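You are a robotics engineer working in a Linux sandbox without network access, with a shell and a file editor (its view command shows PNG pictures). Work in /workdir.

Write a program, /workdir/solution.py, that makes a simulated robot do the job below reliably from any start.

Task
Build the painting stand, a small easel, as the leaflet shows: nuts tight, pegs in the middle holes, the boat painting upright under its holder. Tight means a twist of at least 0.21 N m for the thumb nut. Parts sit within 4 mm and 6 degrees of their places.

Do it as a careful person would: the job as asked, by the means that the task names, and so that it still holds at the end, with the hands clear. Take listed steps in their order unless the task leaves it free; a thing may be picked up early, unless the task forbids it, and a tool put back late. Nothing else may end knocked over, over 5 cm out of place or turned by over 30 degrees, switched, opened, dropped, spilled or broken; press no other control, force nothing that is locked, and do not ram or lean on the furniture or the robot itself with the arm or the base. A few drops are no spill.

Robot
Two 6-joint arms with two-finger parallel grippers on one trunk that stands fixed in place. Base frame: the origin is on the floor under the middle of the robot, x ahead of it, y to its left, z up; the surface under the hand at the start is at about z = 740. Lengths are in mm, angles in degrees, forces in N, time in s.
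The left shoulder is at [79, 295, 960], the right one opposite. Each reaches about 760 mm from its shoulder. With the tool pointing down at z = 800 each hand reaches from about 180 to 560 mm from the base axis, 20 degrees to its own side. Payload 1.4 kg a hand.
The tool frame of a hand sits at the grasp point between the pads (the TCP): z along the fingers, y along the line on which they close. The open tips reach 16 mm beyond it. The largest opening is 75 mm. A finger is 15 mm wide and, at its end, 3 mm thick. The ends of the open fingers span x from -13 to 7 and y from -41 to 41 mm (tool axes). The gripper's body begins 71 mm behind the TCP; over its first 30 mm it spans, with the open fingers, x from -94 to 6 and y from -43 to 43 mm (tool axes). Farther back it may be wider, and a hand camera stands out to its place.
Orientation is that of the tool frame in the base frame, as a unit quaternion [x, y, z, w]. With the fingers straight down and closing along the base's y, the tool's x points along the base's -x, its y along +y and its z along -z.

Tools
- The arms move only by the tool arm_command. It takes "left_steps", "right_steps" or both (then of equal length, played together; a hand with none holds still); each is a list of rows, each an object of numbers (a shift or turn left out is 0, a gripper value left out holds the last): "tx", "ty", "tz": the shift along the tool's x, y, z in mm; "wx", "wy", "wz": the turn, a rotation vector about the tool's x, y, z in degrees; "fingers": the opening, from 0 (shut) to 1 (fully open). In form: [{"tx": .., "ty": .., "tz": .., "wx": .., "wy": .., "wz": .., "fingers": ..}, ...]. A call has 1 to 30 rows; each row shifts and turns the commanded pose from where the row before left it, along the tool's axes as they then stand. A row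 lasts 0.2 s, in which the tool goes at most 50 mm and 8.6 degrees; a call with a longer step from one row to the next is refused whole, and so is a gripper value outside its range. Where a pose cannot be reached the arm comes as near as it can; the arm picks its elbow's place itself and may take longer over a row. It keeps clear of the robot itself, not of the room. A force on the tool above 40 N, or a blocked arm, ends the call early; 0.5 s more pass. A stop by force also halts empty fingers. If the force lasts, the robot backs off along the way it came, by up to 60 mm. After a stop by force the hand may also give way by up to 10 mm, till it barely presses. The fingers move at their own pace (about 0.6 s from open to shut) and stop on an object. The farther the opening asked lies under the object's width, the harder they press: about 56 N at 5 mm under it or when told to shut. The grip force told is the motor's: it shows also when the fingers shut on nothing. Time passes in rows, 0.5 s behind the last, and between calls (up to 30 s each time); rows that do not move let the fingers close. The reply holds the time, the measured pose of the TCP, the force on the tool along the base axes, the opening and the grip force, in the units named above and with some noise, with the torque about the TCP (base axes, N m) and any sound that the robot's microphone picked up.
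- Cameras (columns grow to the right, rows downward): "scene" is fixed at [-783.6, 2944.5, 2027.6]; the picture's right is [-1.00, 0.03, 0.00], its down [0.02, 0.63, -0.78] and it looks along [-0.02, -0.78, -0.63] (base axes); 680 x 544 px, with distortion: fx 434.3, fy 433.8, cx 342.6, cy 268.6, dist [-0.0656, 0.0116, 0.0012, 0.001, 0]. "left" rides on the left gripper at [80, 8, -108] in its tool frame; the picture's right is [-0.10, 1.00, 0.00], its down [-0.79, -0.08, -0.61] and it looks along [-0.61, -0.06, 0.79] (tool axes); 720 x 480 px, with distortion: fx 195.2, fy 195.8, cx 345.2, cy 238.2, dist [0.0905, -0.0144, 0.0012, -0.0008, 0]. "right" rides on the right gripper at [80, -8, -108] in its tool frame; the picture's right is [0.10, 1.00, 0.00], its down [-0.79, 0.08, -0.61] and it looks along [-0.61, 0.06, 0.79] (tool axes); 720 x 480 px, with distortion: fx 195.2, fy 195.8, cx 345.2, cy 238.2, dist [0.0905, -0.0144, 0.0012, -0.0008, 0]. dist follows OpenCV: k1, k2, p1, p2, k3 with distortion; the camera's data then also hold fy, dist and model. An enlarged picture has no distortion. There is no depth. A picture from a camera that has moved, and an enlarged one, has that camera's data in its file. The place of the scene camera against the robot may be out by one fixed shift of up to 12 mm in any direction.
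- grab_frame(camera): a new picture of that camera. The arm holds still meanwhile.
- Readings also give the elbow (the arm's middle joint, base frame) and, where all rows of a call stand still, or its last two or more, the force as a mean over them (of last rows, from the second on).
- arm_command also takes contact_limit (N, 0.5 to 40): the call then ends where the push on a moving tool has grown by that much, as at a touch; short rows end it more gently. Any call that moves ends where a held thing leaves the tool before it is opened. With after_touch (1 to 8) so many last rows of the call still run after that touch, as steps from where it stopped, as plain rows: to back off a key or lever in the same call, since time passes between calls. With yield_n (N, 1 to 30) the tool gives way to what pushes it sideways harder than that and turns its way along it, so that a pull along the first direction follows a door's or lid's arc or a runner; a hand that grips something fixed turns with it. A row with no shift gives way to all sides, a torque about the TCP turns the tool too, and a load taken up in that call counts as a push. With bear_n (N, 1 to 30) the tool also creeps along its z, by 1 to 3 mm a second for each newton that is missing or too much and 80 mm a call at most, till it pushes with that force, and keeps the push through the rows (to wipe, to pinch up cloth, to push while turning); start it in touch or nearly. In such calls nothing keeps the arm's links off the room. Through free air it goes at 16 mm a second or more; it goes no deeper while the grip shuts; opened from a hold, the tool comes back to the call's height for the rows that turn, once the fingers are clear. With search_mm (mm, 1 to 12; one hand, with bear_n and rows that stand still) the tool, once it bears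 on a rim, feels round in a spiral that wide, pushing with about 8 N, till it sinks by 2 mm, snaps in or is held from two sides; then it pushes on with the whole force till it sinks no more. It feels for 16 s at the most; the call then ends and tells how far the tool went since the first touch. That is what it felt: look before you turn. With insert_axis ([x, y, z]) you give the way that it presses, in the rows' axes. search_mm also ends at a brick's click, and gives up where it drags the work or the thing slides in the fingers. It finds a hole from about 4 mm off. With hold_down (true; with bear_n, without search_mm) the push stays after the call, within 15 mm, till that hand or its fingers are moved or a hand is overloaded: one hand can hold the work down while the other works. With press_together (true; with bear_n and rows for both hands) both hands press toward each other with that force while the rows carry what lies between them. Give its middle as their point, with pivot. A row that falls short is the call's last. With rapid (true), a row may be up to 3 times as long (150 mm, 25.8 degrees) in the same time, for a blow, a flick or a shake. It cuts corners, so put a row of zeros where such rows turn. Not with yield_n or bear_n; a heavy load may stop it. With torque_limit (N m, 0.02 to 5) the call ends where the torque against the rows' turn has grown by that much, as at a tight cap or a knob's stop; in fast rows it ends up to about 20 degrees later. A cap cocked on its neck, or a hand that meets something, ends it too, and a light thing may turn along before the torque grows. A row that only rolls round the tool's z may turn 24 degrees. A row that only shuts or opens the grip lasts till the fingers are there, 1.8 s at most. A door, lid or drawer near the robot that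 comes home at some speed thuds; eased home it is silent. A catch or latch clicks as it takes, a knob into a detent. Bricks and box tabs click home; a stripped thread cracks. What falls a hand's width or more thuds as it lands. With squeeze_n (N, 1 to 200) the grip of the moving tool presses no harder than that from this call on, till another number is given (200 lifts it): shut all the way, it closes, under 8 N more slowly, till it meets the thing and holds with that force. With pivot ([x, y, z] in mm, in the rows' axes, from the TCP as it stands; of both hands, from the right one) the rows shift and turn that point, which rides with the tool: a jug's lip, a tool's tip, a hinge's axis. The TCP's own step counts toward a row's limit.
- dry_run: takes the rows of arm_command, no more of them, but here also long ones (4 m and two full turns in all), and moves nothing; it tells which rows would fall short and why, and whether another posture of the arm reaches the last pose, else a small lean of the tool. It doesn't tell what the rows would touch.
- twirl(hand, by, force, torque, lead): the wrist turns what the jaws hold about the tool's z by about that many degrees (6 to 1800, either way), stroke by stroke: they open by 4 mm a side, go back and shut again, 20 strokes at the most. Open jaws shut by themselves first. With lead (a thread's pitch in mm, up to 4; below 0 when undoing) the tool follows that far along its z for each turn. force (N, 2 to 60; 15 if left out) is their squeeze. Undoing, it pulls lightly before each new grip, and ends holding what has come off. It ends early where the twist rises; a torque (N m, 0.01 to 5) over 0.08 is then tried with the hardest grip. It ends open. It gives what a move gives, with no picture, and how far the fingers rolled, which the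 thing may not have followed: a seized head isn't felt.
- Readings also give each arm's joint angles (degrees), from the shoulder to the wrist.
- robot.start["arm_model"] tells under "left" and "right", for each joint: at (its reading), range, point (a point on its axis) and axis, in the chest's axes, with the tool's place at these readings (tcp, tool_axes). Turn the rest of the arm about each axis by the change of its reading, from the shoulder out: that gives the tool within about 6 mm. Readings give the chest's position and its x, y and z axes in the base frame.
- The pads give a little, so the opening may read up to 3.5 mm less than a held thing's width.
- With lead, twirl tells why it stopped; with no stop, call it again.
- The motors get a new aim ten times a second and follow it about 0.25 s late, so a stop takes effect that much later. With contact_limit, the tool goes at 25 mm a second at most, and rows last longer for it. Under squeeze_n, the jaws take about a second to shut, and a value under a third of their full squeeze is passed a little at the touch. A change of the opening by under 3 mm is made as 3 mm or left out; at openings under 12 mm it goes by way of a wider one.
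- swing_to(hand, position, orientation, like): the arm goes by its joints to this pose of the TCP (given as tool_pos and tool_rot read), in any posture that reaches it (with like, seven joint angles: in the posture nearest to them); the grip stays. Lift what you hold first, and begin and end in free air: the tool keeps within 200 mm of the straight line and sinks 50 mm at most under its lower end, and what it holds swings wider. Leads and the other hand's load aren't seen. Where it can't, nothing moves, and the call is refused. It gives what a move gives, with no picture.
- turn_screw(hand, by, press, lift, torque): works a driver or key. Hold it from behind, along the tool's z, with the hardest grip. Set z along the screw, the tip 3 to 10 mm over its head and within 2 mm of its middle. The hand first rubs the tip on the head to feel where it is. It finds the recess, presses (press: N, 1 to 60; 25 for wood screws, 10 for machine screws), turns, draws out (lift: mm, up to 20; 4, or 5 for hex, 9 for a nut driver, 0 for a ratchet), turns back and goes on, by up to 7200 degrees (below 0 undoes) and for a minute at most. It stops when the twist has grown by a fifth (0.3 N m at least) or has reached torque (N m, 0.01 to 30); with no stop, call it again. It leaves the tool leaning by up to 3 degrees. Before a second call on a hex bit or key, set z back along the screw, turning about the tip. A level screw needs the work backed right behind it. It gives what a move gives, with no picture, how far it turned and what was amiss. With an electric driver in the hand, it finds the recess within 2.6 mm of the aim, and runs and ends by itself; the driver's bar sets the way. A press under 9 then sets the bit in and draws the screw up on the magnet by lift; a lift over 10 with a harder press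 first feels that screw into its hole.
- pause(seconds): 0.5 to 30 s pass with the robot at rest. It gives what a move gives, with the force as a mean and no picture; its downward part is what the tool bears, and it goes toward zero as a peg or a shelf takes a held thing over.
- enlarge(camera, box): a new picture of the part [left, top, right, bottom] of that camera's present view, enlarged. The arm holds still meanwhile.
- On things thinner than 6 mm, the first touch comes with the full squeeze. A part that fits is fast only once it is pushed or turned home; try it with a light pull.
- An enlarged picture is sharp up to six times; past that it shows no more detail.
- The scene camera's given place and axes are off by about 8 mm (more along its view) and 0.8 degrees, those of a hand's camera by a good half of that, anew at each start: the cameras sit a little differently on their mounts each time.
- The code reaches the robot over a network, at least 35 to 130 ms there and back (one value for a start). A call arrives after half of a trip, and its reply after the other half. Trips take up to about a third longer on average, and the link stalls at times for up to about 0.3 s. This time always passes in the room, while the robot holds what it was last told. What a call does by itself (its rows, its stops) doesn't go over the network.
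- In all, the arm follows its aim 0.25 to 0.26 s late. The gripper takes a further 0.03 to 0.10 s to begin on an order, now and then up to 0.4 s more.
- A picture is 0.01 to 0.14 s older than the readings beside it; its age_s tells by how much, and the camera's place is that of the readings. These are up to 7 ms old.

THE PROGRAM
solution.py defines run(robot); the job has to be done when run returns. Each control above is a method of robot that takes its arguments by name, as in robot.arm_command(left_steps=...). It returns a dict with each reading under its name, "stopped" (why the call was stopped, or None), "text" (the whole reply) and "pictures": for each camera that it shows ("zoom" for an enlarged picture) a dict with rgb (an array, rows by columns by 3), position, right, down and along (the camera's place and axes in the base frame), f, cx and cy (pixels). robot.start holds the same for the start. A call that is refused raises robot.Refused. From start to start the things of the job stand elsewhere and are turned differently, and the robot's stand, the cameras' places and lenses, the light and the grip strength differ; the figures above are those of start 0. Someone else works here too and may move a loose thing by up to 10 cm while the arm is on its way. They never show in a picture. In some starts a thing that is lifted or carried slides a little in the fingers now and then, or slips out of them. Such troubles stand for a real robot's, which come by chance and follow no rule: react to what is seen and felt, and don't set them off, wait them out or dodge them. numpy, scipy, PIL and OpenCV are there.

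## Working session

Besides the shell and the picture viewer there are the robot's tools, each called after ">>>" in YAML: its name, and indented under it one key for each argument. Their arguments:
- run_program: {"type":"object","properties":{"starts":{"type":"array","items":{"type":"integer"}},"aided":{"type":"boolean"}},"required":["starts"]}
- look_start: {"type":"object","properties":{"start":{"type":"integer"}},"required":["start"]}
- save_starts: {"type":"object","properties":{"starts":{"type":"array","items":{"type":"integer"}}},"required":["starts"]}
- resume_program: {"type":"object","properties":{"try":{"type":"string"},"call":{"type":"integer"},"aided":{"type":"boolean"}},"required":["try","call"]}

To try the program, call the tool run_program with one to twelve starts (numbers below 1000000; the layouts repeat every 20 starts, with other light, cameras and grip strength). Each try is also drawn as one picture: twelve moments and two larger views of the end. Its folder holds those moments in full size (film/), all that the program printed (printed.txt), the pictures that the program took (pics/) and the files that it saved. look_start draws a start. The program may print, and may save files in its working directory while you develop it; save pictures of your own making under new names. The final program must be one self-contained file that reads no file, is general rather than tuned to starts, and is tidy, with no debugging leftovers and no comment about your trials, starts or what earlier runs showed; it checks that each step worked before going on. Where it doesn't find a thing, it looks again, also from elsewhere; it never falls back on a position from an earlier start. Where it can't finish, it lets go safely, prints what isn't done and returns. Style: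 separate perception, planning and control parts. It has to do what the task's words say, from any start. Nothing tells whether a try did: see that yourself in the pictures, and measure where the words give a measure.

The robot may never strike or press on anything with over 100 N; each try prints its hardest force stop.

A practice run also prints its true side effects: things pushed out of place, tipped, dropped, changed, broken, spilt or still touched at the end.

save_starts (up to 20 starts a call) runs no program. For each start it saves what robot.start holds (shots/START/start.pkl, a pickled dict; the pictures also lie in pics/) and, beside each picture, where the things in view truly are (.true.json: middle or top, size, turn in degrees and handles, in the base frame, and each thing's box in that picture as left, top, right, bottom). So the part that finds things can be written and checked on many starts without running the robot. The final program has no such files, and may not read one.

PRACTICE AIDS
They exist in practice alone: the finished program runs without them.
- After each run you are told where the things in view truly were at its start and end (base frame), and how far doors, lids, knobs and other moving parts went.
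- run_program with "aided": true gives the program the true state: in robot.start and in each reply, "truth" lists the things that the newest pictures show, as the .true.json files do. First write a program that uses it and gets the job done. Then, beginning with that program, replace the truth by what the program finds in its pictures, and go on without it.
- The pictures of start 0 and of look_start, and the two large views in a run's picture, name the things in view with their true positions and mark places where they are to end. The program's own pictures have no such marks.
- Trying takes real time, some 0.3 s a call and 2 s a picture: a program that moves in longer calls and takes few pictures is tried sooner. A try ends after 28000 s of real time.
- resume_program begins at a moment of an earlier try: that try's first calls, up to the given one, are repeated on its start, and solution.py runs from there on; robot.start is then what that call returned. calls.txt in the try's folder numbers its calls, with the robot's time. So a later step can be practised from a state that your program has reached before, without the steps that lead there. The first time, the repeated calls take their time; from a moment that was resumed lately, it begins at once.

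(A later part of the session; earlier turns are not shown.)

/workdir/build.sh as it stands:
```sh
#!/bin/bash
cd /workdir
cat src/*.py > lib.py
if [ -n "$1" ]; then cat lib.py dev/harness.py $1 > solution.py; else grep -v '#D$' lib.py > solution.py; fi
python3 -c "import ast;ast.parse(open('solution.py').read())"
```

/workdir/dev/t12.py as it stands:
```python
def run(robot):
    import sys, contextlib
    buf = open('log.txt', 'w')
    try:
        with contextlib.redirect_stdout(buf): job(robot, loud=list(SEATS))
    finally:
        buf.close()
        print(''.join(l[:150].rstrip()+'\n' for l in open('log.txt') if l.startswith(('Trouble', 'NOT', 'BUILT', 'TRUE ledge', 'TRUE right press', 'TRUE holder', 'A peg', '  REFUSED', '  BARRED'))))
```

>>> run_program:
  starts: [170,164,167,146]

```text
start 170: the program ran to its end; ended at 1915 s after 1230 calls; force stops 0; side effects: none; picture: runs/078_start170/film.png
truly, at the start (base frame, mm): easel base middle [438.0, -50.0, 775.0], turned -86.0 degrees; easel upright middle [327.0, 247.0, 749.0], turned -2.0 degrees; ledge peg middle [397.0, -265.0, 758.0], turned -88.0 degrees; easel upright middle [380.0, 245.0, 749.0], turned 1.0 degrees; ledge peg middle [399.0, -326.0, 758.0], turned -88.0 degrees; easel mast middle [251.0, 206.0, 746.0], turned 9.0 degrees; cross rail middle [430.0, 251.0, 747.0], turned -94.0 degrees; canvas ledge middle [508.0, 241.0, 755.0], turned 91.0 degrees; canvas holder middle [363.0, -515.0, 751.0], turned -113.0 degrees; boat painting middle [627.0, -272.0, 836.0], turned -100.0 degrees; thumb nut middle [504.0, -276.0, 747.0], turned -79.0 degrees; thumb nut middle [433.0, -430.0, 747.0], turned -51.0 degrees; peg rest middle [394.0, -296.0, 749.0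], turned -88.0 degrees
truly, at the end (base frame, mm): easel base middle [354.0, -59.0, 775.0], turned -85.0 degrees; easel upright middle [344.0, 40.0, 872.0], turned 95.0 degrees; ledge peg middle [310.0, 38.0, 844.0], turned -89.0 degrees; easel upright middle [362.0, -159.0, 872.0], turned 95.0 degrees; ledge peg middle [328.0, -162.0, 844.0], turned -90.0 degrees; easel mast middle [360.0, -59.0, 921.0], turned -85.0 degrees; cross rail middle [365.0, -58.0, 962.0], turned -85.0 degrees; canvas ledge middle [318.0, -63.0, 857.0], turned -85.0 degrees; canvas holder middle [366.0, -59.0, 1042.0], turned -85.0 degrees; boat painting middle [342.0, -60.0, 950.0], turned -86.0 degrees; thumb nut middle [358.0, 41.0, 976.0], turned -15.0 degrees; thumb nut middle [376.0, -157.0, 976.0], turned 37.0 degrees; peg rest middle [393.0, -296.0, 749.0], turned -88.0 degrees
Trouble: the holder is not where it was
BUILT

start 164: the program ran to its end; ended at 1690 s after 1020 calls; force stops 0; side effects: none; picture: runs/078_start164/film.png
truly, at the start (base frame, mm): easel base middle [406.0, 44.0, 775.0], turned 98.0 degrees; easel upright middle [278.0, 350.0, 749.0], turned 1.0 degrees; ledge peg middle [298.0, -162.0, 758.0], turned -87.0 degrees; easel upright middle [323.0, 343.0, 749.0], turned 2.0 degrees; ledge peg middle [301.0, -223.0, 758.0], turned -87.0 degrees; easel mast middle [204.0, 387.0, 746.0], turned 3.0 degrees; cross rail middle [375.0, 340.0, 747.0], turned -92.0 degrees; canvas ledge middle [460.0, 343.0, 755.0], turned -93.0 degrees; canvas holder middle [256.0, -371.0, 751.0], turned 89.0 degrees; boat painting middle [498.0, -240.0, 836.0], turned -101.0 degrees; thumb nut middle [218.0, 152.0, 747.0], turned -11.0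 degrees; thumb nut middle [401.0, -287.0, 747.0], turned -65.0 degrees; peg rest middle [295.0, -192.0, 749.0], turned -87.0 degrees; slotted rest middle [498.0, -240.0, 755.0], turned -101.0 degrees; leaflet middle [690.0, 331.0, 873.0], turned -81.0 degrees
truly, at the end (base frame, mm): easel base middle [343.0, 46.0, 775.0], turned -105.0 degrees; easel upright middle [318.0, -51.0, 871.0], turned 75.0 degrees; ledge peg middle [335.0, 151.0, 844.0], turned -92.0 degrees; easel upright middle [368.0, 142.0, 871.0], turned 75.0 degrees; ledge peg middle [285.0, -43.0, 844.0], turned -110.0 degrees; easel mast middle [350.0, 44.0, 920.0], turned -105.0 degrees; cross rail middle [356.0, 43.0, 962.0], turned -104.0 degrees; canvas ledge middle [309.0, 55.0, 857.0], turned -104.0 degrees; canvas holder middle [357.0, 44.0, 1042.0], turned -105.0 degrees; boat painting middle [335.0, 49.0, 950.0], turned -105.0 degrees; thumb nut middle [382.0, 139.0, 976.0], turned 37.0 degrees; thumb nut middle [332.0, -54.0, 976.0], turned -60.0 degrees; peg rest middle [295.0, -193.0, 749.0], turned -86.0 degrees; slotted rest middle [497.0, -240.0, 755.0], turned -100.0 degrees
BUILT

start 167: the program ran to its end; ended at 1781 s after 1135 calls; force stops 0; side effects: none; picture: runs/078_start167/film.png
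truly, at the start (base frame, mm): easel base middle [309.0, -38.0, 775.0], turned 78.0 degrees; easel upright middle [275.0, 268.0, 749.0], turned -3.0 degrees; ledge peg middle [318.0, -265.0, 758.0], turned -74.0 degrees; easel upright middle [361.0, 325.0, 749.0], turned 8.0 degrees; ledge peg middle [335.0, -323.0, 758.0], turned -74.0 degrees; easel mast middle [219.0, 314.0, 746.0], turned 0.0 degrees; cross rail middle [523.0, 155.0, 747.0], turned -81.0 degrees; canvas ledge middle [429.0, 285.0, 755.0], turned -90.0 degrees; canvas holder middle [409.0, -427.0, 751.0], turned -64.0 degrees; boat painting middle [548.0, -203.0, 836.0], turned -118.0 degrees; thumb nut middle [232.0, -259.0, 747.0], turned -56.0 degrees; thumb nut middle [256.0, -399.0, 747.0], turned -107.0 degrees; peg rest middle [323.0, -295.0, 749.0], turned -74.0 degrees; slotted rest middle [548.0, -203.0, 755.0], turned -118.0 degrees
truly, at the end (base frame, mm): easel base middle [335.0, -31.0, 775.0], turned -104.0 degrees; easel upright middle [359.0, 66.0, 871.0], turned 76.0 degrees; ledge peg middle [277.0, -119.0, 844.0], turned -109.0 degrees; easel upright middle [310.0, -128.0, 871.0], turned 76.0 degrees; ledge peg middle [326.0, 74.0, 844.0], turned -110.0 degrees; easel mast middle [342.0, -33.0, 920.0], turned -105.0 degrees; cross rail middle [347.0, -34.0, 962.0], turned -105.0 degrees; canvas ledge middle [302.0, -22.0, 857.0], turned -104.0 degrees; canvas holder middle [348.0, -34.0, 1042.0], turned -105.0 degrees; boat painting middle [326.0, -27.0, 950.0], turned -105.0 degrees; thumb nut middle [374.0, 62.0, 976.0], turned -11.0 degrees; thumb nut middle [325.0, -131.0, 976.0], turned -129.0 degrees; peg rest middle [323.0, -295.0, 749.0], turned -74.0 degrees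; slotted rest middle [544.0, -201.0, 755.0], turned -118.0 degrees
  REFUSED left [ 75.   23.4 110.   -2.7 136.   40.4] [  -8.5   11.1  133.    52.7   30.7 -105.3] out of reach, approached as far as the arm can: row 2
BUILT

start 146: the program ran to its end; ended at 2039 s after 1303 calls; force stops 0; side effects: none; picture: runs/078_start146/film.png
truly, at the start (base frame, mm): easel base middle [495.0, 38.0, 775.0], turned -82.0 degrees; easel upright middle [359.0, 308.0, 749.0], turned 8.0 degrees; ledge peg middle [354.0, -206.0, 758.0], turned -79.0 degrees; easel upright middle [454.0, 298.0, 749.0], turned -4.0 degrees; ledge peg middle [365.0, -266.0, 758.0], turned -79.0 degrees; easel mast middle [288.0, 271.0, 746.0], turned 4.0 degrees; cross rail middle [500.0, 325.0, 747.0], turned -90.0 degrees; canvas ledge middle [557.0, 352.0, 755.0], turned -92.0 degrees; canvas holder middle [589.0, -393.0, 751.0], turned -167.0 degrees; boat painting middle [599.0, -236.0, 836.0], turned -78.0 degrees; thumb nut middle [299.0, -86.0, 747.0], turned 173.0 degrees; thumb nut middle [291.0, -326.0, 747.0], turned 35.0 degrees; peg rest middle [355.0, -237.0, 749.0], turned -79.0 degrees; slotted rest middle [599.0, -236.0, 755.0], turned -78.0 degrees
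truly, at the end (base frame, mm): easel base middle [336.0, 18.0, 775.0], turned -97.0 degrees; easel upright middle [348.0, 117.0, 871.0], turned 83.0 degrees; ledge peg middle [289.0, -76.0, 844.0], turned -111.0 degrees; easel upright middle [323.0, -81.0, 871.0], turned 82.0 degrees; ledge peg middle [314.0, 122.0, 844.0], turned -110.0 degrees; easel mast middle [343.0, 17.0, 920.0], turned -97.0 degrees; cross rail middle [349.0, 17.0, 962.0], turned -97.0 degrees; canvas ledge middle [302.0, 23.0, 857.0], turned -97.0 degrees; canvas holder middle [350.0, 17.0, 1042.0], turned -98.0 degrees; boat painting middle [327.0, 19.0, 950.0], turned -97.0 degrees; thumb nut middle [338.0, -83.0, 976.0], turned 39.0 degrees; thumb nut middle [363.0, 116.0, 976.0], turned 92.0 degrees; peg rest middle [355.0, -238.0, 749.0], turned -79.0 degrees
Trouble: the nut is not where it was
Trouble: the peg is not where it was
BUILT
```

```bash
cd /workdir && for s in 170 164 167 146; do echo "== $s"; awk '/CP right peg/{f=1} /CP ledge/{f=0} f' runs/078_start$s/log.txt | grep -v "^  s[0-9]" | cut -c1-130 | sed 's/  */ /g' | awk '/^ \[[- 0-9.]*\] [0-9]/{last=$0; next} {if(last!=""){print "   last" last; last=""}; print}' | tail -n +2; grep "result painting\|result holder" runs/078_start$s/log.txt; done
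```

```text
== 170
[937] take ledge left m=6.5 last=False at [507. 241. 764.] z=[ 0. -0. -10.] w=44.0 skew=0
 width 43.4
 colours 0.74
[963] take ledge left m=4.2 last=True at [380. 205. 779.] z=[ 1. -1. -10.] w=5.0 skew=0
 width 4.3
   last [-0.3 -1.5 -1.8] 3 [-2.4 -0.7 1.7]
 pushed -1.1 
 centre [ 0.8 -0.3 -0.6 0.8 -1.1 -0.6]
result ledge [ 0.3 -0. -1.5] [0.6 0.1 0. ]
result painting [ 0.5 -2.4  0.6] [-0.7 -0.3 -0.6]
result holder [0.4 0.3 0.2] [-2.7 -0.4 -0.3]
== 164
[808] take ledge left m=4.6 last=True at [438. 342. 777.] z=[ 0. -0. -10.] w=5.0 skew=0
 width 4.4
   last [ 0.2 -1.1 1.4] 3 [1.1 0.2 1.5]
 along ledge -72 0.32 [30 30 31 28 28 28 29 29 29 30 23 22 23 16 14 13 16]
 pushed -3.2 
 centre [-1.7 -0.5 2.2 -1.7 -0.6 2.2]
result ledge [-1.5 -0.5 -0.7] [ 0.5 -0. -0.2]
result painting [-0.8 -0.  -0. ] [ 0.6  0.1 -0.5]
result holder [-2.7  0.7  1.2] [-3.1  1.7 -0.2]
== 167
[831] take ledge left m=4.3 last=True at [399. 282. 778.] z=[ 0. -0. -10.] w=5.0 skew=0
 width 4.3
 along ledge 24 0.23 [16 17 19 20 20 20 20 19 20 22 22 19 20 12 12 14 13]
   last [ 0.3 -1.4 -2.2] 3 [0.3 1.6 4.8]
 along ledge -72 0.25 [23 22 25 24 24 24 23 23 24 18 24 19 22 16 16 14 12]
 pushed -2.6 
 centre [-0.6 -0.5 -1.5 -0.6 0.6 -1.8]
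result ledge [-1.1 0.2 -1.7] [0.4 0.4 0.7]
result painting [-0.6 -4.1  1.9] [-0.3  0.3  0.5]
result holder [-0.2  0.1  0.6] [-0.  -0.5 -0.7]
== 146
[965] take ledge left m=4.2 last=True at [525. 351. 778.] z=[ -0. -0. -10.] w=5.0 skew=0
 colours 0.73
 width 4.4
 along ledge -36 0.26 [21 22 24 25 25 26 24 25 25 24 19 19 15 17 17 15 17]
   last [-0.4 -1.4 -1. ] 3 [0.2 0.4 4.4]
 along ledge -60 0.33 [31 31 31 33 31 31 31 31 31 25 24 25 18 17 16 17 18]
 pushed -0.7 
 centre [-1.1 -0.7 1.7 -1.2 2.4 -3.2]
   last [ 0.6 -0.7 -3.1] 3 [2.2 1.4 3.4]
 pushed -1.2 
 centre [-0.9 1.8 -1.5 -0.9 2.6 -1.8]
result ledge [-1.3 0.7 -0.9] [ 0.5 -0.1 0. ]
result painting [-0.3 -1.2 -0.2] [ 0.3  0.  -0.3]
result holder [-0.3  1.6 -0.8] [-2.  -0.3 -0.2]
```

```bash
cd /workdir && ./build.sh && python3 dev/unused.py && grep -c "#D\|pickle\|open(" solution.py; cp solution.py final_079.py; rm -rf runs/06[0-9]_* runs/07[0-4]_*
```

```text
140 0
0
```

>>> run_program:
  starts: [173,174,175,176,177,178]

```text
start 173: the program ran to its end; ended at 1830 s after 1138 calls; force stops 0; side effects: none; picture: runs/079_start173/film.png
truly, at the start (base frame, mm): easel base middle [491.0, -129.0, 775.0], turned 79.0 degrees; easel upright middle [440.0, 163.0, 749.0], turned -4.0 degrees; ledge peg middle [500.0, -348.0, 758.0], turned -91.0 degrees; easel upright middle [500.0, 154.0, 749.0], turned -6.0 degrees; ledge peg middle [500.0, -409.0, 758.0], turned -91.0 degrees; easel mast middle [381.0, 225.0, 746.0], turned 0.0 degrees; cross rail middle [559.0, 174.0, 747.0], turned -89.0 degrees; canvas ledge middle [629.0, 168.0, 755.0], turned -83.0 degrees; canvas holder middle [387.0, -519.0, 751.0], turned -14.0 degrees; boat painting middle [641.0, -428.0, 836.0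], turned -63.0 degrees; thumb nut middle [337.0, -325.0, 747.0], turned 145.0 degrees; thumb nut middle [648.0, -534.0, 747.0], turned -9.0 degrees; peg rest middle [496.0, -379.0, 749.0], turned -91.0 degrees
truly, at the end (base frame, mm): easel base middle [349.0, -106.0, 774.0], turned -93.0 degrees; easel upright middle [352.0, -6.0, 870.0], turned 87.0 degrees; ledge peg middle [319.0, -5.0, 842.0], turned -93.0 degrees; easel upright middle [343.0, -205.0, 870.0], turned 87.0 degrees; ledge peg middle [310.0, -203.0, 842.0], turned -97.0 degrees; easel mast middle [355.0, -106.0, 919.0], turned -93.0 degrees; cross rail middle [360.0, -107.0, 961.0], turned -93.0 degrees; canvas ledge middle [314.0, -104.0, 855.0], turned -93.0 degrees; canvas holder middle [360.0, -106.0, 1041.0], turned -93.0 degrees; boat painting middle [337.0, -105.0, 949.0], turned -93.0 degrees; thumb nut middle [366.0, -7.0, 975.0], turned 98.0 degrees; thumb nut middle [356.0, -206.0, 975.0], turned -16.0 degrees; peg rest middle [495.0, -380.0, 749.0], turned -90.0 degrees; slotted rest middle [639.0, -429.0, 755.0], turned -63.0 degrees
Trouble: the base is not where it was
The stand is built.

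start 174: the program ran to its end; ended at 1778 s after 1084 calls; force stops 0; side effects: none; picture: runs/079_start174/film.png
truly, at the start (base frame, mm): easel base middle [380.0, -141.0, 775.0], turned -3.0 degrees; easel upright middle [291.0, 152.0, 749.0], turned -2.0 degrees; ledge peg middle [329.0, -347.0, 758.0], turned -124.0 degrees; easel upright middle [338.0, 170.0, 749.0], turned -2.0 degrees; ledge peg middle [296.0, -397.0, 758.0], turned -124.0 degrees; easel mast middle [206.0, 152.0, 746.0], turned -9.0 degrees; cross rail middle [400.0, 177.0, 747.0], turned -93.0 degrees; canvas ledge middle [471.0, 158.0, 755.0], turned 85.0 degrees; canvas holder middle [201.0, -434.0, 751.0], turned -166.0 degrees; boat painting middle [494.0, -432.0, 836.0], turned -98.0 degrees; thumb nut middle [195.0, -281.0, 747.0], turned -96.0 degrees; thumb nut middle [191.0, -559.0, 747.0], turned 70.0 degrees; peg rest middle [309.0, -369.0, 749.0], turned -124.0 degrees; slotted rest middle [494.0, -432.0, 755.0], turned -98.0 degrees
truly, at the end (base frame, mm): easel base middle [339.0, -114.0, 775.0], turned -87.0 degrees; easel upright middle [334.0, -14.0, 871.0], turned 93.0 degrees; ledge peg middle [300.0, -15.0, 844.0], turned -81.0 degrees; easel upright middle [344.0, -213.0, 871.0], turned 93.0 degrees; ledge peg middle [310.0, -214.0, 844.0], turned -101.0 degrees; easel mast middle [347.0, -113.0, 920.0], turned -87.0 degrees; cross rail middle [353.0, -113.0, 962.0], turned -87.0 degrees; canvas ledge middle [304.0, -115.0, 857.0], turned -87.0 degrees; canvas holder middle [201.0, -434.0, 751.0], turned -166.0 degrees; boat painting middle [494.0, -432.0, 836.0], turned -98.0 degrees; thumb nut middle [359.0, -212.0, 976.0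], turned -69.0 degrees; thumb nut middle [350.0, -13.0, 976.0], turned 51.0 degrees; peg rest middle [309.0, -371.0, 749.0], turned -123.0 degrees; slotted rest middle [494.0, -432.0, 755.0], turned -98.0 degrees
Trouble: the base is not where it was
Trouble: the right hand was stopped on its way
Trouble: the right hand was stopped on its way
Trouble: the right hand was stopped on its way
Trouble: the right hand was stopped on its way
Trouble: the right hand was stopped on its way
Trouble: the right hand was stopped on its way
Trouble: the right hand was stopped on its way
Trouble: the right hand was stopped on its way
Trouble: the right hand was stopped on its way
Trouble: the right hand was stopped on its way
Not done: right peg pressed home, painting, holder

start 175: the program ran to its end; ended at 1722 s after 1126 calls; force stops 0; side effects: none; picture: runs/079_start175/film.png
truly, at the start (base frame, mm): easel base middle [352.0, 33.0, 775.0], turned 88.0 degrees; easel upright middle [271.0, 366.0, 749.0], turned 1.0 degrees; ledge peg middle [324.0, -203.0, 758.0], turned -53.0 degrees; easel upright middle [334.0, 305.0, 749.0], turned 3.0 degrees; ledge peg middle [360.0, -252.0, 758.0], turned -53.0 degrees; easel mast middle [214.0, 351.0, 746.0], turned -2.0 degrees; cross rail middle [422.0, 318.0, 747.0], turned 92.0 degrees; canvas ledge middle [521.0, 259.0, 755.0], turned -91.0 degrees; canvas holder middle [389.0, -344.0, 751.0], turned -17.0 degrees; boat painting middle [469.0, -229.0, 836.0], turned -84.0 degrees; thumb nut middle [175.0, -61.0, 747.0], turned -11.0 degrees; thumb nut middle [304.0, -324.0, 747.0], turned 98.0 degrees; peg rest middle [339.0, -230.0, 749.0], turned -53.0 degrees; slotted rest middle [469.0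, -229.0, 755.0], turned -84.0 degrees
truly, at the end (base frame, mm): easel base middle [323.0, 21.0, 775.0], turned -97.0 degrees; easel upright middle [335.0, 121.0, 871.0], turned 83.0 degrees; ledge peg middle [278.0, -73.0, 844.0], turned -110.0 degrees; easel upright middle [311.0, -78.0, 871.0], turned 83.0 degrees; ledge peg middle [302.0, 125.0, 844.0], turned -110.0 degrees; easel mast middle [331.0, 20.0, 920.0], turned -97.0 degrees; cross rail middle [337.0, 20.0, 962.0], turned 83.0 degrees; canvas ledge middle [290.0, 26.0, 857.0], turned -97.0 degrees; canvas holder middle [338.0, 20.0, 1042.0], turned -98.0 degrees; boat painting middle [315.0, 23.0, 950.0], turned -97.0 degrees; thumb nut middle [350.0, 119.0, 976.0], turned 12.0 degrees; thumb nut middle [326.0, -80.0, 976.0], turned -161.0 degrees; peg rest middle [339.0, -230.0, 749.0], turned -53.0 degrees; slotted rest middle [468.0, -229.0, 755.0], turned -84.0 degrees
The stand is built.

start 176: the program ran to its end; ended at 1703 s after 1078 calls; force stops 0; side effects: none; picture: runs/079_start176/film.png
truly, at the start (base frame, mm): easel base middle [521.0, 18.0, 775.0], turned 98.0 degrees; easel upright middle [293.0, 393.0, 749.0], turned -3.0 degrees; ledge peg middle [322.0, -169.0, 758.0], turned -76.0 degrees; easel upright middle [352.0, 384.0, 749.0], turned 0.0 degrees; ledge peg middle [337.0, -228.0, 758.0], turned -76.0 degrees; easel mast middle [202.0, 425.0, 746.0], turned 8.0 degrees; cross rail middle [333.0, 27.0, 747.0], turned -100.0 degrees; canvas ledge middle [435.0, 386.0, 755.0], turned -76.0 degrees; canvas holder middle [205.0, -350.0, 751.0], turned -82.0 degrees; boat painting middle [485.0, -233.0, 836.0], turned -106.0 degrees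; thumb nut middle [214.0, 37.0, 747.0], turned -164.0 degrees; thumb nut middle [288.0, -391.0, 747.0], turned 102.0 degrees; peg rest middle [325.0, -200.0, 749.0], turned -76.0 degrees; slotted rest middle [485.0, -233.0, 755.0], turned -106.0 degrees
truly, at the end (base frame, mm): easel base middle [364.0, 54.0, 775.0], turned -102.0 degrees; easel upright middle [343.0, -44.0, 871.0], turned 77.0 degrees; ledge peg middle [309.0, -37.0, 844.0], turned -109.0 degrees; easel upright middle [385.0, 151.0, 871.0], turned 78.0 degrees; ledge peg middle [352.0, 158.0, 844.0], turned -108.0 degrees; easel mast middle [371.0, 52.0, 920.0], turned -102.0 degrees; cross rail middle [377.0, 51.0, 962.0], turned -102.0 degrees; canvas ledge middle [330.0, 61.0, 857.0], turned -102.0 degrees; canvas holder middle [378.0, 51.0, 1042.0], turned -103.0 degrees; boat painting middle [355.0, 56.0, 950.0], turned -103.0 degrees; thumb nut middle [400.0, 148.0, 976.0], turned -92.0 degrees; thumb nut middle [357.0, -47.0, 976.0], turned 85.0 degrees; peg rest middle [326.0, -201.0, 749.0], turned -75.0 degrees; slotted rest middle [481.0, -232.0, 755.0], turned -106.0 degrees; figure thigh middle [350.0, -780.0, 777.0], turned -90.0 degrees
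The stand is built.

start 177: the program ran to its end; ended at 1889 s after 1220 calls; force stops 0; side effects: none; picture: runs/079_start177/film.png
truly, at the start (base frame, mm): easel base middle [306.0, -144.0, 775.0], turned 169.0 degrees; easel upright middle [263.0, 207.0, 749.0], turned -7.0 degrees; ledge peg middle [350.0, -319.0, 758.0], turned -83.0 degrees; easel upright middle [324.0, 158.0, 749.0], turned 2.0 degrees; ledge peg middle [358.0, -380.0, 758.0], turned -83.0 degrees; easel mast middle [186.0, 227.0, 746.0], turned 0.0 degrees; cross rail middle [381.0, 254.0, 747.0], turned 85.0 degrees; canvas ledge middle [481.0, 212.0, 755.0], turned -96.0 degrees; canvas holder middle [281.0, -539.0, 751.0], turned -119.0 degrees; boat painting middle [489.0, -398.0, 836.0], turned -85.0 degrees; thumb nut middle [241.0, -315.0, 747.0], turned -100.0 degrees; thumb nut middle [215.0, -385.0, 747.0], turned 55.0 degrees; peg rest middle [350.0, -350.0, 749.0], turned -83.0 degrees; slotted rest middle [489.0, -398.0, 755.0], turned -85.0 degrees; leaflet middle [648.0, 168.0, 873.0], turned -87.0 degrees
truly, at the end (base frame, mm): easel base middle [345.0, -97.0, 775.0], turned -90.0 degrees; easel upright middle [345.0, 3.0, 871.0], turned 90.0 degrees; ledge peg middle [311.0, 4.0, 844.0], turned -85.0 degrees; easel upright middle [343.0, -197.0, 871.0], turned 90.0 degrees; ledge peg middle [309.0, -196.0, 844.0], turned -103.0 degrees; easel mast middle [352.0, -97.0, 920.0], turned -90.0 degrees; cross rail middle [357.0, -97.0, 962.0], turned 89.0 degrees; canvas ledge middle [310.0, -96.0, 857.0], turned -90.0 degrees; canvas holder middle [358.0, -96.0, 1042.0], turned -91.0 degrees; boat painting middle [336.0, -97.0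, 950.0], turned -91.0 degrees; thumb nut middle [359.0, 3.0, 976.0], turned -145.0 degrees; thumb nut middle [358.0, -197.0, 976.0], turned 140.0 degrees; peg rest middle [349.0, -350.0, 749.0], turned -81.0 degrees; slotted rest middle [488.0, -398.0, 755.0], turned -85.0 degrees
The stand is built.

start 178: the program ran to its end; ended at 1735 s after 1087 calls; force stops 0; side effects: none; picture: runs/079_start178/film.png
truly, at the start (base frame, mm): easel base middle [459.0, -42.0, 775.0], turned -91.0 degrees; easel upright middle [379.0, 262.0, 749.0], turned -2.0 degrees; ledge peg middle [472.0, -295.0, 758.0], turned -72.0 degrees; easel upright middle [435.0, 235.0, 749.0], turned -1.0 degrees; ledge peg middle [490.0, -353.0, 758.0], turned -72.0 degrees; easel mast middle [284.0, 209.0, 746.0], turned 3.0 degrees; cross rail middle [496.0, 221.0, 747.0], turned -92.0 degrees; canvas ledge middle [567.0, 259.0, 755.0], turned -84.0 degrees; canvas holder middle [364.0, -385.0, 751.0], turned -164.0 degrees; boat painting middle [679.0, -321.0, 836.0], turned -117.0 degrees; thumb nut middle [335.0, -291.0, 747.0], turned -69.0 degrees; thumb nut middle [293.0, -402.0, 747.0], turned 167.0 degrees; peg rest middle [477.0, -325.0, 749.0], turned -72.0 degrees
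truly, at the end (base frame, mm): easel base middle [369.0, -83.0, 775.0], turned -84.0 degrees; easel upright middle [379.0, -183.0, 871.0], turned 95.0 degrees; ledge peg middle [325.0, 12.0, 844.0], turned -86.0 degrees; easel upright middle [359.0, 16.0, 871.0], turned 96.0 degrees; ledge peg middle [345.0, -186.0, 844.0], turned -97.0 degrees; easel mast middle [376.0, -82.0, 920.0], turned -84.0 degrees; cross rail middle [382.0, -82.0, 962.0], turned -84.0 degrees; canvas ledge middle [335.0, -87.0, 857.0], turned -85.0 degrees; canvas holder middle [383.0, -80.0, 1042.0], turned -84.0 degrees; boat painting middle [360.0, -84.0, 950.0], turned -84.0 degrees; thumb nut middle [393.0, -182.0, 976.0], turned -9.0 degrees; thumb nut middle [374.0, 18.0, 976.0], turned -48.0 degrees; peg rest middle [476.0, -326.0, 749.0], turned -71.0 degrees
The stand is built.
```

```bash
cd /workdir && sed -n '/^# Planning: free postures/,/^def passable/p' solution.py | tail -n +3; sed -n '/^def poke/,/^def strokes/p' solution.py; sed -n '/^TRUNK/,/^# Perception: pictures/p' solution.py | head -62; grep -n "BARRED =" -B1 -A1 solution.py; grep -n "#D" src/70_hand.py | cut -c1-250
```

```text
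NO_LOAD = np.zeros((0, 3))
MARGIN = 20.0
PARKED = ((270, 400, 1000), 8, 0)


def stance(hand, position, yaw, pitch):
    """The posture for a tool pose that is given for the left hand, mirrored for the right one."""
    return joints(hand.side, tool_pose(np.multiply(position, (1, hand.side, 1)), hand.side * yaw, pitch))


def load_points(hand):
    return apply(hand.load.place.pose, hand.load.shape.points) if hand.load else NO_LOAD


def raised(tool, mm):
    return shift(z=mm) @ tool


def way_out(tool):
    """The way by which the fingers leave what lies between them: half along themselves and half upward, along its faces."""
    way = Z - tool[..., :3, 1] * tool[..., 2:3, 1] - tool[..., :3, 2]
    return way / np.maximum(np.linalg.norm(way, axis=-1, keepdims=True), 1e-6)


def backed(tool, mm):
    return shift(*np.moveaxis(way_out(tool) * mm, -1, 0)) @ tool


class Space:
    """The room that one hand has among some (shape, pose) bodies. The other arm counts both where it is and
    where it is bound for; in a plan for later it is parked, with room to come out and watch."""

    def __init__(self, hand, bodies, load=NO_LOAD, later=False):
        self.hand, self.load, other = hand, load, hand.other
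        self.bodies = [(shape, inv(pose)) for shape, pose in bodies]
        centres, radii = balls(other.frames(np.array([stance(other, *PARKED)] if later else [other.q, *other.bound])), other.width)
        self.other = np.vstack(centres), np.tile(radii + 15 * later, len(centres))

    def gaps(self, q, opening):
        """For each posture, its clearance in mm from each obstacle; the trunk and the joints' limits count as such."""
        centres, radii = balls(self.hand.frames(q), opening, self.load)
        wide = radii + np.where(radii > 20, 3, 0)
        gaps = [centres[..., 2] - TABLE - wide, 5 * (leeway(q) - 1)[:, None]]
        gaps += [shape.distance(apply(back, centres), wide + MARGIN + 15) - wide for shape, back in self.bodies]
        read = balls(links(self.hand.side, q), opening, self.load)[0][:, ARM_BALLS:]
        gaps.append(4 * (TRUNK.distance(read, radii[ARM_BALLS:] + 10) - radii[ARM_BALLS:]))
        if len(self.load):
            gaps.append(apart(centres[:, -len(self.load):], 0, centres[:, :ARM_BALLS], radii[:ARM_BALLS]))
        gaps.append(apart(centres, np.where(radii > 0, radii + 20, 0), *self.other))
        return np.stack([each.min(1) for each in gaps], 1)

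    def room(self, q, opening):
        """The least clearance of each posture."""
        q = np.reshape(q, (-1, 6))
        room = 5 * (leeway(q) - 1)
        for part in np.array_split(np.flatnonzero(room > -30), len(q) // 300 + 1):
            if len(part):
                room[part] = self.gaps(q[part], np.broadcast_to(opening, len(q))[part]).min(1)
        return room

    def allows(self, tools, opening):
        """The least clearance along each list of true tool poses."""
        q = self.hand.solve(tools)
        room = (5 * (leeway(q) - 1)).min(0)
        for postures in q:
            alive = room > 0
            room[alive] = np.minimum(room[alive], self.room(postures[alive], np.broadcast_to(opening, len(room))[alive]))
        return room

    def path(self, start, goal, opening, rng):
        """Postures to go by, or None. The margin from an obstacle tapers off toward an end that has less from it."""
        ends = np.array([start, goal])
        tools, least = self.hand.tool(ends), self.gaps(ends, opening) - 1.5

        def free(q, margin):
            away = np.linalg.norm(self.hand.tool(q)[:, None, :3] - tools[:, :3], axis=2) @ (50, 0, 50, 1)
            return (self.gaps(q, opening) >= np.minimum(margin, (least + 0.006 * margin * away[..., None]).min(1))).all(1)

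        for margin in (MARGIN, MARGIN / 2):
            route = connect(start, goal, functools.partial(free, margin=margin), rng)
            if route is not None:
                return route
        return None

    def viewpoints(self, points, toward=Z, distance=230.0, blinds=(), unlike=()):
        """Postures from which the hand's camera sees these points past the (shape, pose) blinds,
        best first: from about this way and distance, and from other ways than those in unlike."""
        hand, middle = self.hand, points.mean(0)
        yaw, pitch, roll, far, dip = (a.ravel() for a in np.meshgrid(
            np.arange(-90, 91, 12), np.arange(-12, 85, 12), (-80, -40, 0, 40, 80), distance * np.array([0.85, 1.1, 1.45, 1.9]), (8, 20)))
        turned = tool_pose((0, 0, 0), yaw, pitch, roll)
        rays = (turned @ turn(Y, -dip))[:, :3, 2]
        eyes = middle - rays * far[:, None]
        q = hand.solve(shift(*(eyes - apply(turned, hand.mount()[:3, 3])).T) @ turned)
        merit = -rays @ unit(toward) - np.abs(np.log(far / distance)) - np.abs(q - hand.q) @ REACHES / 6000 - np.abs(roll) / 800
        for way in unlike:
            merit -= 5 * np.clip(-rays @ way - 0.72, 0, 1)
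        order = np.flatnonzero(leeway(q) > 5)
        order = order[np.argsort(-merit[order])]
        clear = (k for part in np.array_split(order, len(order) // 400 + 1) for k in part[self.room(q[part], hand.width) > MARGIN])
        order = np.array(list(itertools.islice(clear, 100)), int)
        for k in order:
            sights = points - eyes[k]
            free = (1 - trace(blinds, eyes[k], sights)[0]) * np.linalg.norm(sights, axis=1) < 4
            lines = eyes[k] + sights[:, None] * np.linspace(0.2, 0.9, 8)[:, None]
            free &= apart(lines, 0, self.other[0][:BODY_BALLS], self.other[1][:BODY_BALLS]).min(1) > -5
            merit[k] += 2.5 * free.mean()
        return q[order[np.argsort(-merit[order])]]


def passable(a, b, free):
def poke(scene, hands, face):
    """The best way to set the shut fingertips on the origin of a pose, to push along its z: (hand, tool), or None."""
    way = face[:3, 2]
    yaw, pitch, roll = (a.ravel() for a in np.meshgrid(np.arange(-45, 46, 15), np.arange(30, 81, 10), np.arange(-90, 91, 30)))
    tools = tool_pose((0, 0, 0), heading(way) + yaw, pitch, roll)
    ends = apply(tools, FINGER_ENDS)
    tips = np.einsum("ij,ijk->ik", softmax(ends @ way, axis=1), ends)
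    tools = shift(*(face[:3, 3] - tips).T) @ tools
    merits = []
    for hand in hands:
        room = Space(hand, scene.bodies(), later=True).allows(np.array([shift(*-way * mm) @ tools for mm in (7, 20, 40)]), 0)
        merits.append(np.where(room > 2, np.minimum(room, 6) + comfort(tools, hand) + 8 * tools[:, :3, 2] @ way, -np.inf))
    side, k = np.unravel_index(np.argmax(merits), np.shape(merits))
    return (hands[side], tools[k]) if np.isfinite(merits[side][k]) else None


def strokes(space, nut):
TRUNK = Shape([box((-300, 162), (-440, 440), (790, 859), "robot"), box((-80, 60), (-60, 60), (859, 1800), "robot"),
               *(box((15, 108), (y - 45, y + 45), (859, 1000), "robot") for y in (-300, 300))])

# Balls (x, y, z, radius) that cover the upper arm, forearm, wrist, palm, gripper and one finger.
LINK_BALLS = [np.array(balls, float) for balls in (
    [(0, 0, 150, 48), (0, 0, 210, 48), (0, 0, 264, 54)],
    [(x, 0, 60, 44) for x in (35, 90, 140, 190)] + [(245, 0, 60, 50)],
    [(0, 0, -35, 40), (50, 0, -25, 40), (62, 0, -74, 42)],
    [(0, 0, 0, 40)],
    [(x, y, -82, 22) for x in (-78, -55, -33, -10) for y in (-27, 0, 27)]
    + [(-44, 0, -110, 35), (-44, 0, -138, 35), (10, 0, -124, 22), (45, 0, -124, 24), (86, 0, -121, 30)])]
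ARM_BALLS, BODY_BALLS = 8, sum(map(len, LINK_BALLS))
FINGER_BALLS = np.array([
    (5.5, 1.2, 14.5, 1.5), (1, 1.2, 14.5, 1.5), (-4, 1.2, 14.5, 1.5), (5, 2, 7, 2), (-3, 2, 7, 2), (-10, 2, 7, 2),
    (4, 2.5, -2, 3), (-7, 2.5, -2, 3), (-17, 2.5, -2, 3), (3, 4, -12, 4), (-11, 4, -12, 4), (-25, 4, -13, 4),
    (0, 7, -25, 7), (-20, 7, -25, 7), (-40, 7, -27, 7), (-4, 11, -41, 11), (-30, 11, -41, 11), (-57, 11, -43, 11),
    (-7, 15, -57, 15), (-32, 15, -57, 15), (-57, 15, -57, 15), (-83, 15, -58, 14)])


def tool_pose(position, yaw=0.0, pitch=0.0, roll=0.0):
    """A hand that points down, raised by pitch toward the heading yaw, and rolled."""
    return shift(*position) @ turn(Z, yaw) @ turn(Y, -np.asarray(pitch)) @ DOWN @ turn(Z, roll)


def links(side, q):
    """The frames of shoulder, elbow, wrist, palm and TCP at these six joint angles."""
    q = np.moveaxis(q, -1, 0)
    shoulder = shift(60, 300 * side, 960) @ turn(Z, -side * q[0]) @ shift(20) @ turn(Y, q[1])
    elbow = shoulder @ shift(z=UPPER_ARM) @ turn(Y, q[2] - 90)
    wrist = elbow @ shift(FOREARM[0], 0, FOREARM[1]) @ turn(Y, q[3] - 90)
    palm = wrist @ shift(z=-WRIST) @ turn(X, side * (q[4] - 90))
    return shoulder, elbow, wrist, palm, palm @ turn(Z, side * q[5]) @ (shift(-HAND[0], 0, -HAND[1]) @ DOWN)


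def joints(side, tool):
    """The joint angles, elbow up, that give this pose of the TCP; beyond reach the elbow is straight."""
    palm = apply(tool, (-HAND[0], 0, -HAND[1])) - (60, 300 * side, 960)
    yaw = np.arctan2(palm[..., 1], palm[..., 0])
    turned = turn(Z, -np.degrees(yaw)) @ tool
    pitch = np.arctan2(turned[..., 0, 2], -turned[..., 2, 2])
    sway = np.arcsin(np.clip(turned[..., 1, 2], -1, 1))
    far = np.hypot(palm[..., 0], palm[..., 1]) - 20 - WRIST * np.sin(pitch)
    high = palm[..., 2] + WRIST * np.cos(pitch)
    a, b = UPPER_ARM, math.hypot(*FOREARM)
    c = np.clip(np.hypot(far, high), 30, a + b - 1e-6)
    lift = np.arctan2(far, high) - np.arccos((a * a + c * c - b * b) / (2 * a * c))
    bend = np.pi - np.arccos((a * a + b * b - c * c) / (2 * a * b)) + math.atan2(FOREARM[1], FOREARM[0])
    roll = np.arctan2(turned[..., 1, 0], turned[..., 1, 1])
    return np.degrees(np.stack([-side * yaw, lift, bend, np.pi - pitch - lift - bend,
                                np.pi / 2 + side * sway, -side * roll], -1))


def leeway(q):
    """Degrees between a posture and the nearest joint limit, the stretched elbow, or the palm over the shoulder."""
    angles = np.radians(np.cumsum(q[..., 1:4], axis=-1))
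    palm = np.sin(angles) @ (UPPER_ARM, FOREARM[0], WRIST) - FOREARM[1] * np.cos(angles[..., 1])
    return np.minimum(np.minimum(q - LIMITS[0], LIMITS[1] - q).min(-1), (palm - 40) / 5)


def reachable(q):
    """The nearest posture that keeps within the joints' limits."""
    return np.clip(q, LIMITS[0] + 1, LIMITS[1] - 1)
1835-FIELD = np.array([(110.0, 0.0), (590.0, 400.0)])  # the part of a hand camera's picture that is of use
1836:BARRED = "out of reach"                           # how the robot tells of rows that it leaves out
1837-
85:        if "fall short" in text and len(postures) > 1: print("  BARRED", self.name, self.q, postures[-1], self.other.q, text[:50], text[text.find("(row"):][:150])  #D
105:                print("  REFUSED", self.name, self.q, self.other.q, reply["text"][reply["text"].index("out of reach"):][:170])  #D
```

```bash
cd /workdir && ./build.sh dev/t12.py; tail -32 runs/079_start174/calls.txt | awk '{printf "%s:%s:%s ", $1,$2,substr($4,1,3)}'
```

```text
1053:1734.9:arm 1054:1735.9:arm 1055:1736.9:arm 1056:1737.5:dry 1057:1741.7:arm 1058:1741.9:dry 1059:1745.3:arm 1060:1745.4:enl 1061:1746.2:dry 1062:1747.2:arm 1063:1748.2:arm 1064:1748.3:dry 1065:1751.7:arm 1066:1751.9:dry 1067:1755.3:arm 1068:1755.4:enl 1069:1756.0:dry 1070:1759.2:arm 1071:1760.2:arm 1072:1761.3:arm 1073:1761.8:dry 1074:1766.7:arm 1075:1766.8:dry 1076:1770.2:arm 1077:1770.3:enl 1078:1770.9:dry 1079:1772.0:arm 1080:1772.1:dry 1081:1773.1:arm 1082:1774.1:arm 1083:1774.2:dry 1084:1777.7:arm 
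```

>>> run_program:
  starts: [174]

```text
start 174: the program ran to its end; ended at 2151 s after 1301 calls; force stops 0; side effects: none; picture: runs/080_start174/film.png
truly, at the start (base frame, mm): easel base middle [380.0, -141.0, 775.0], turned -3.0 degrees; easel upright middle [291.0, 152.0, 749.0], turned -2.0 degrees; ledge peg middle [329.0, -347.0, 758.0], turned -124.0 degrees; easel upright middle [338.0, 170.0, 749.0], turned -2.0 degrees; ledge peg middle [296.0, -397.0, 758.0], turned -124.0 degrees; easel mast middle [206.0, 152.0, 746.0], turned -9.0 degrees; cross rail middle [400.0, 177.0, 747.0], turned -93.0 degrees; canvas ledge middle [471.0, 158.0, 755.0], turned 85.0 degrees; canvas holder middle [201.0, -434.0, 751.0], turned -166.0 degrees; boat painting middle [494.0, -432.0, 836.0], turned -98.0 degrees; thumb nut middle [195.0, -281.0, 747.0], turned -96.0 degrees; thumb nut middle [191.0, -559.0, 747.0], turned 70.0 degrees; peg rest middle [309.0, -369.0, 749.0], turned -124.0 degrees; slotted rest middle [494.0, -432.0, 755.0], turned -98.0 degrees
truly, at the end (base frame, mm): easel base middle [352.0, -114.0, 775.0], turned -81.0 degrees; easel upright middle [336.0, -15.0, 871.0], turned 99.0 degrees; ledge peg middle [302.0, -20.0, 844.0], turned -75.0 degrees; easel upright middle [367.0, -213.0, 871.0], turned 99.0 degrees; ledge peg middle [334.0, -217.0, 844.0], turned 129.0 degrees; easel mast middle [359.0, -113.0, 920.0], turned -81.0 degrees; cross rail middle [365.0, -113.0, 962.0], turned -81.0 degrees; canvas ledge middle [317.0, -120.0, 857.0], turned -81.0 degrees; canvas holder middle [364.0, -112.0, 1043.0], turned -81.0 degrees; boat painting middle [343.0, -116.0, 950.0], turned -81.0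 degrees; thumb nut middle [382.0, -210.0, 976.0], turned -153.0 degrees; thumb nut middle [350.0, -13.0, 976.0], turned 104.0 degrees; peg rest middle [310.0, -369.0, 749.0], turned -125.0 degrees; slotted rest middle [494.0, -432.0, 755.0], turned -98.0 degrees
Trouble: the base is not where it was
Trouble: the grip on the rail is amiss
Trouble: the rail is not where it was
Trouble: the nut is not between the fingers
BUILT
```

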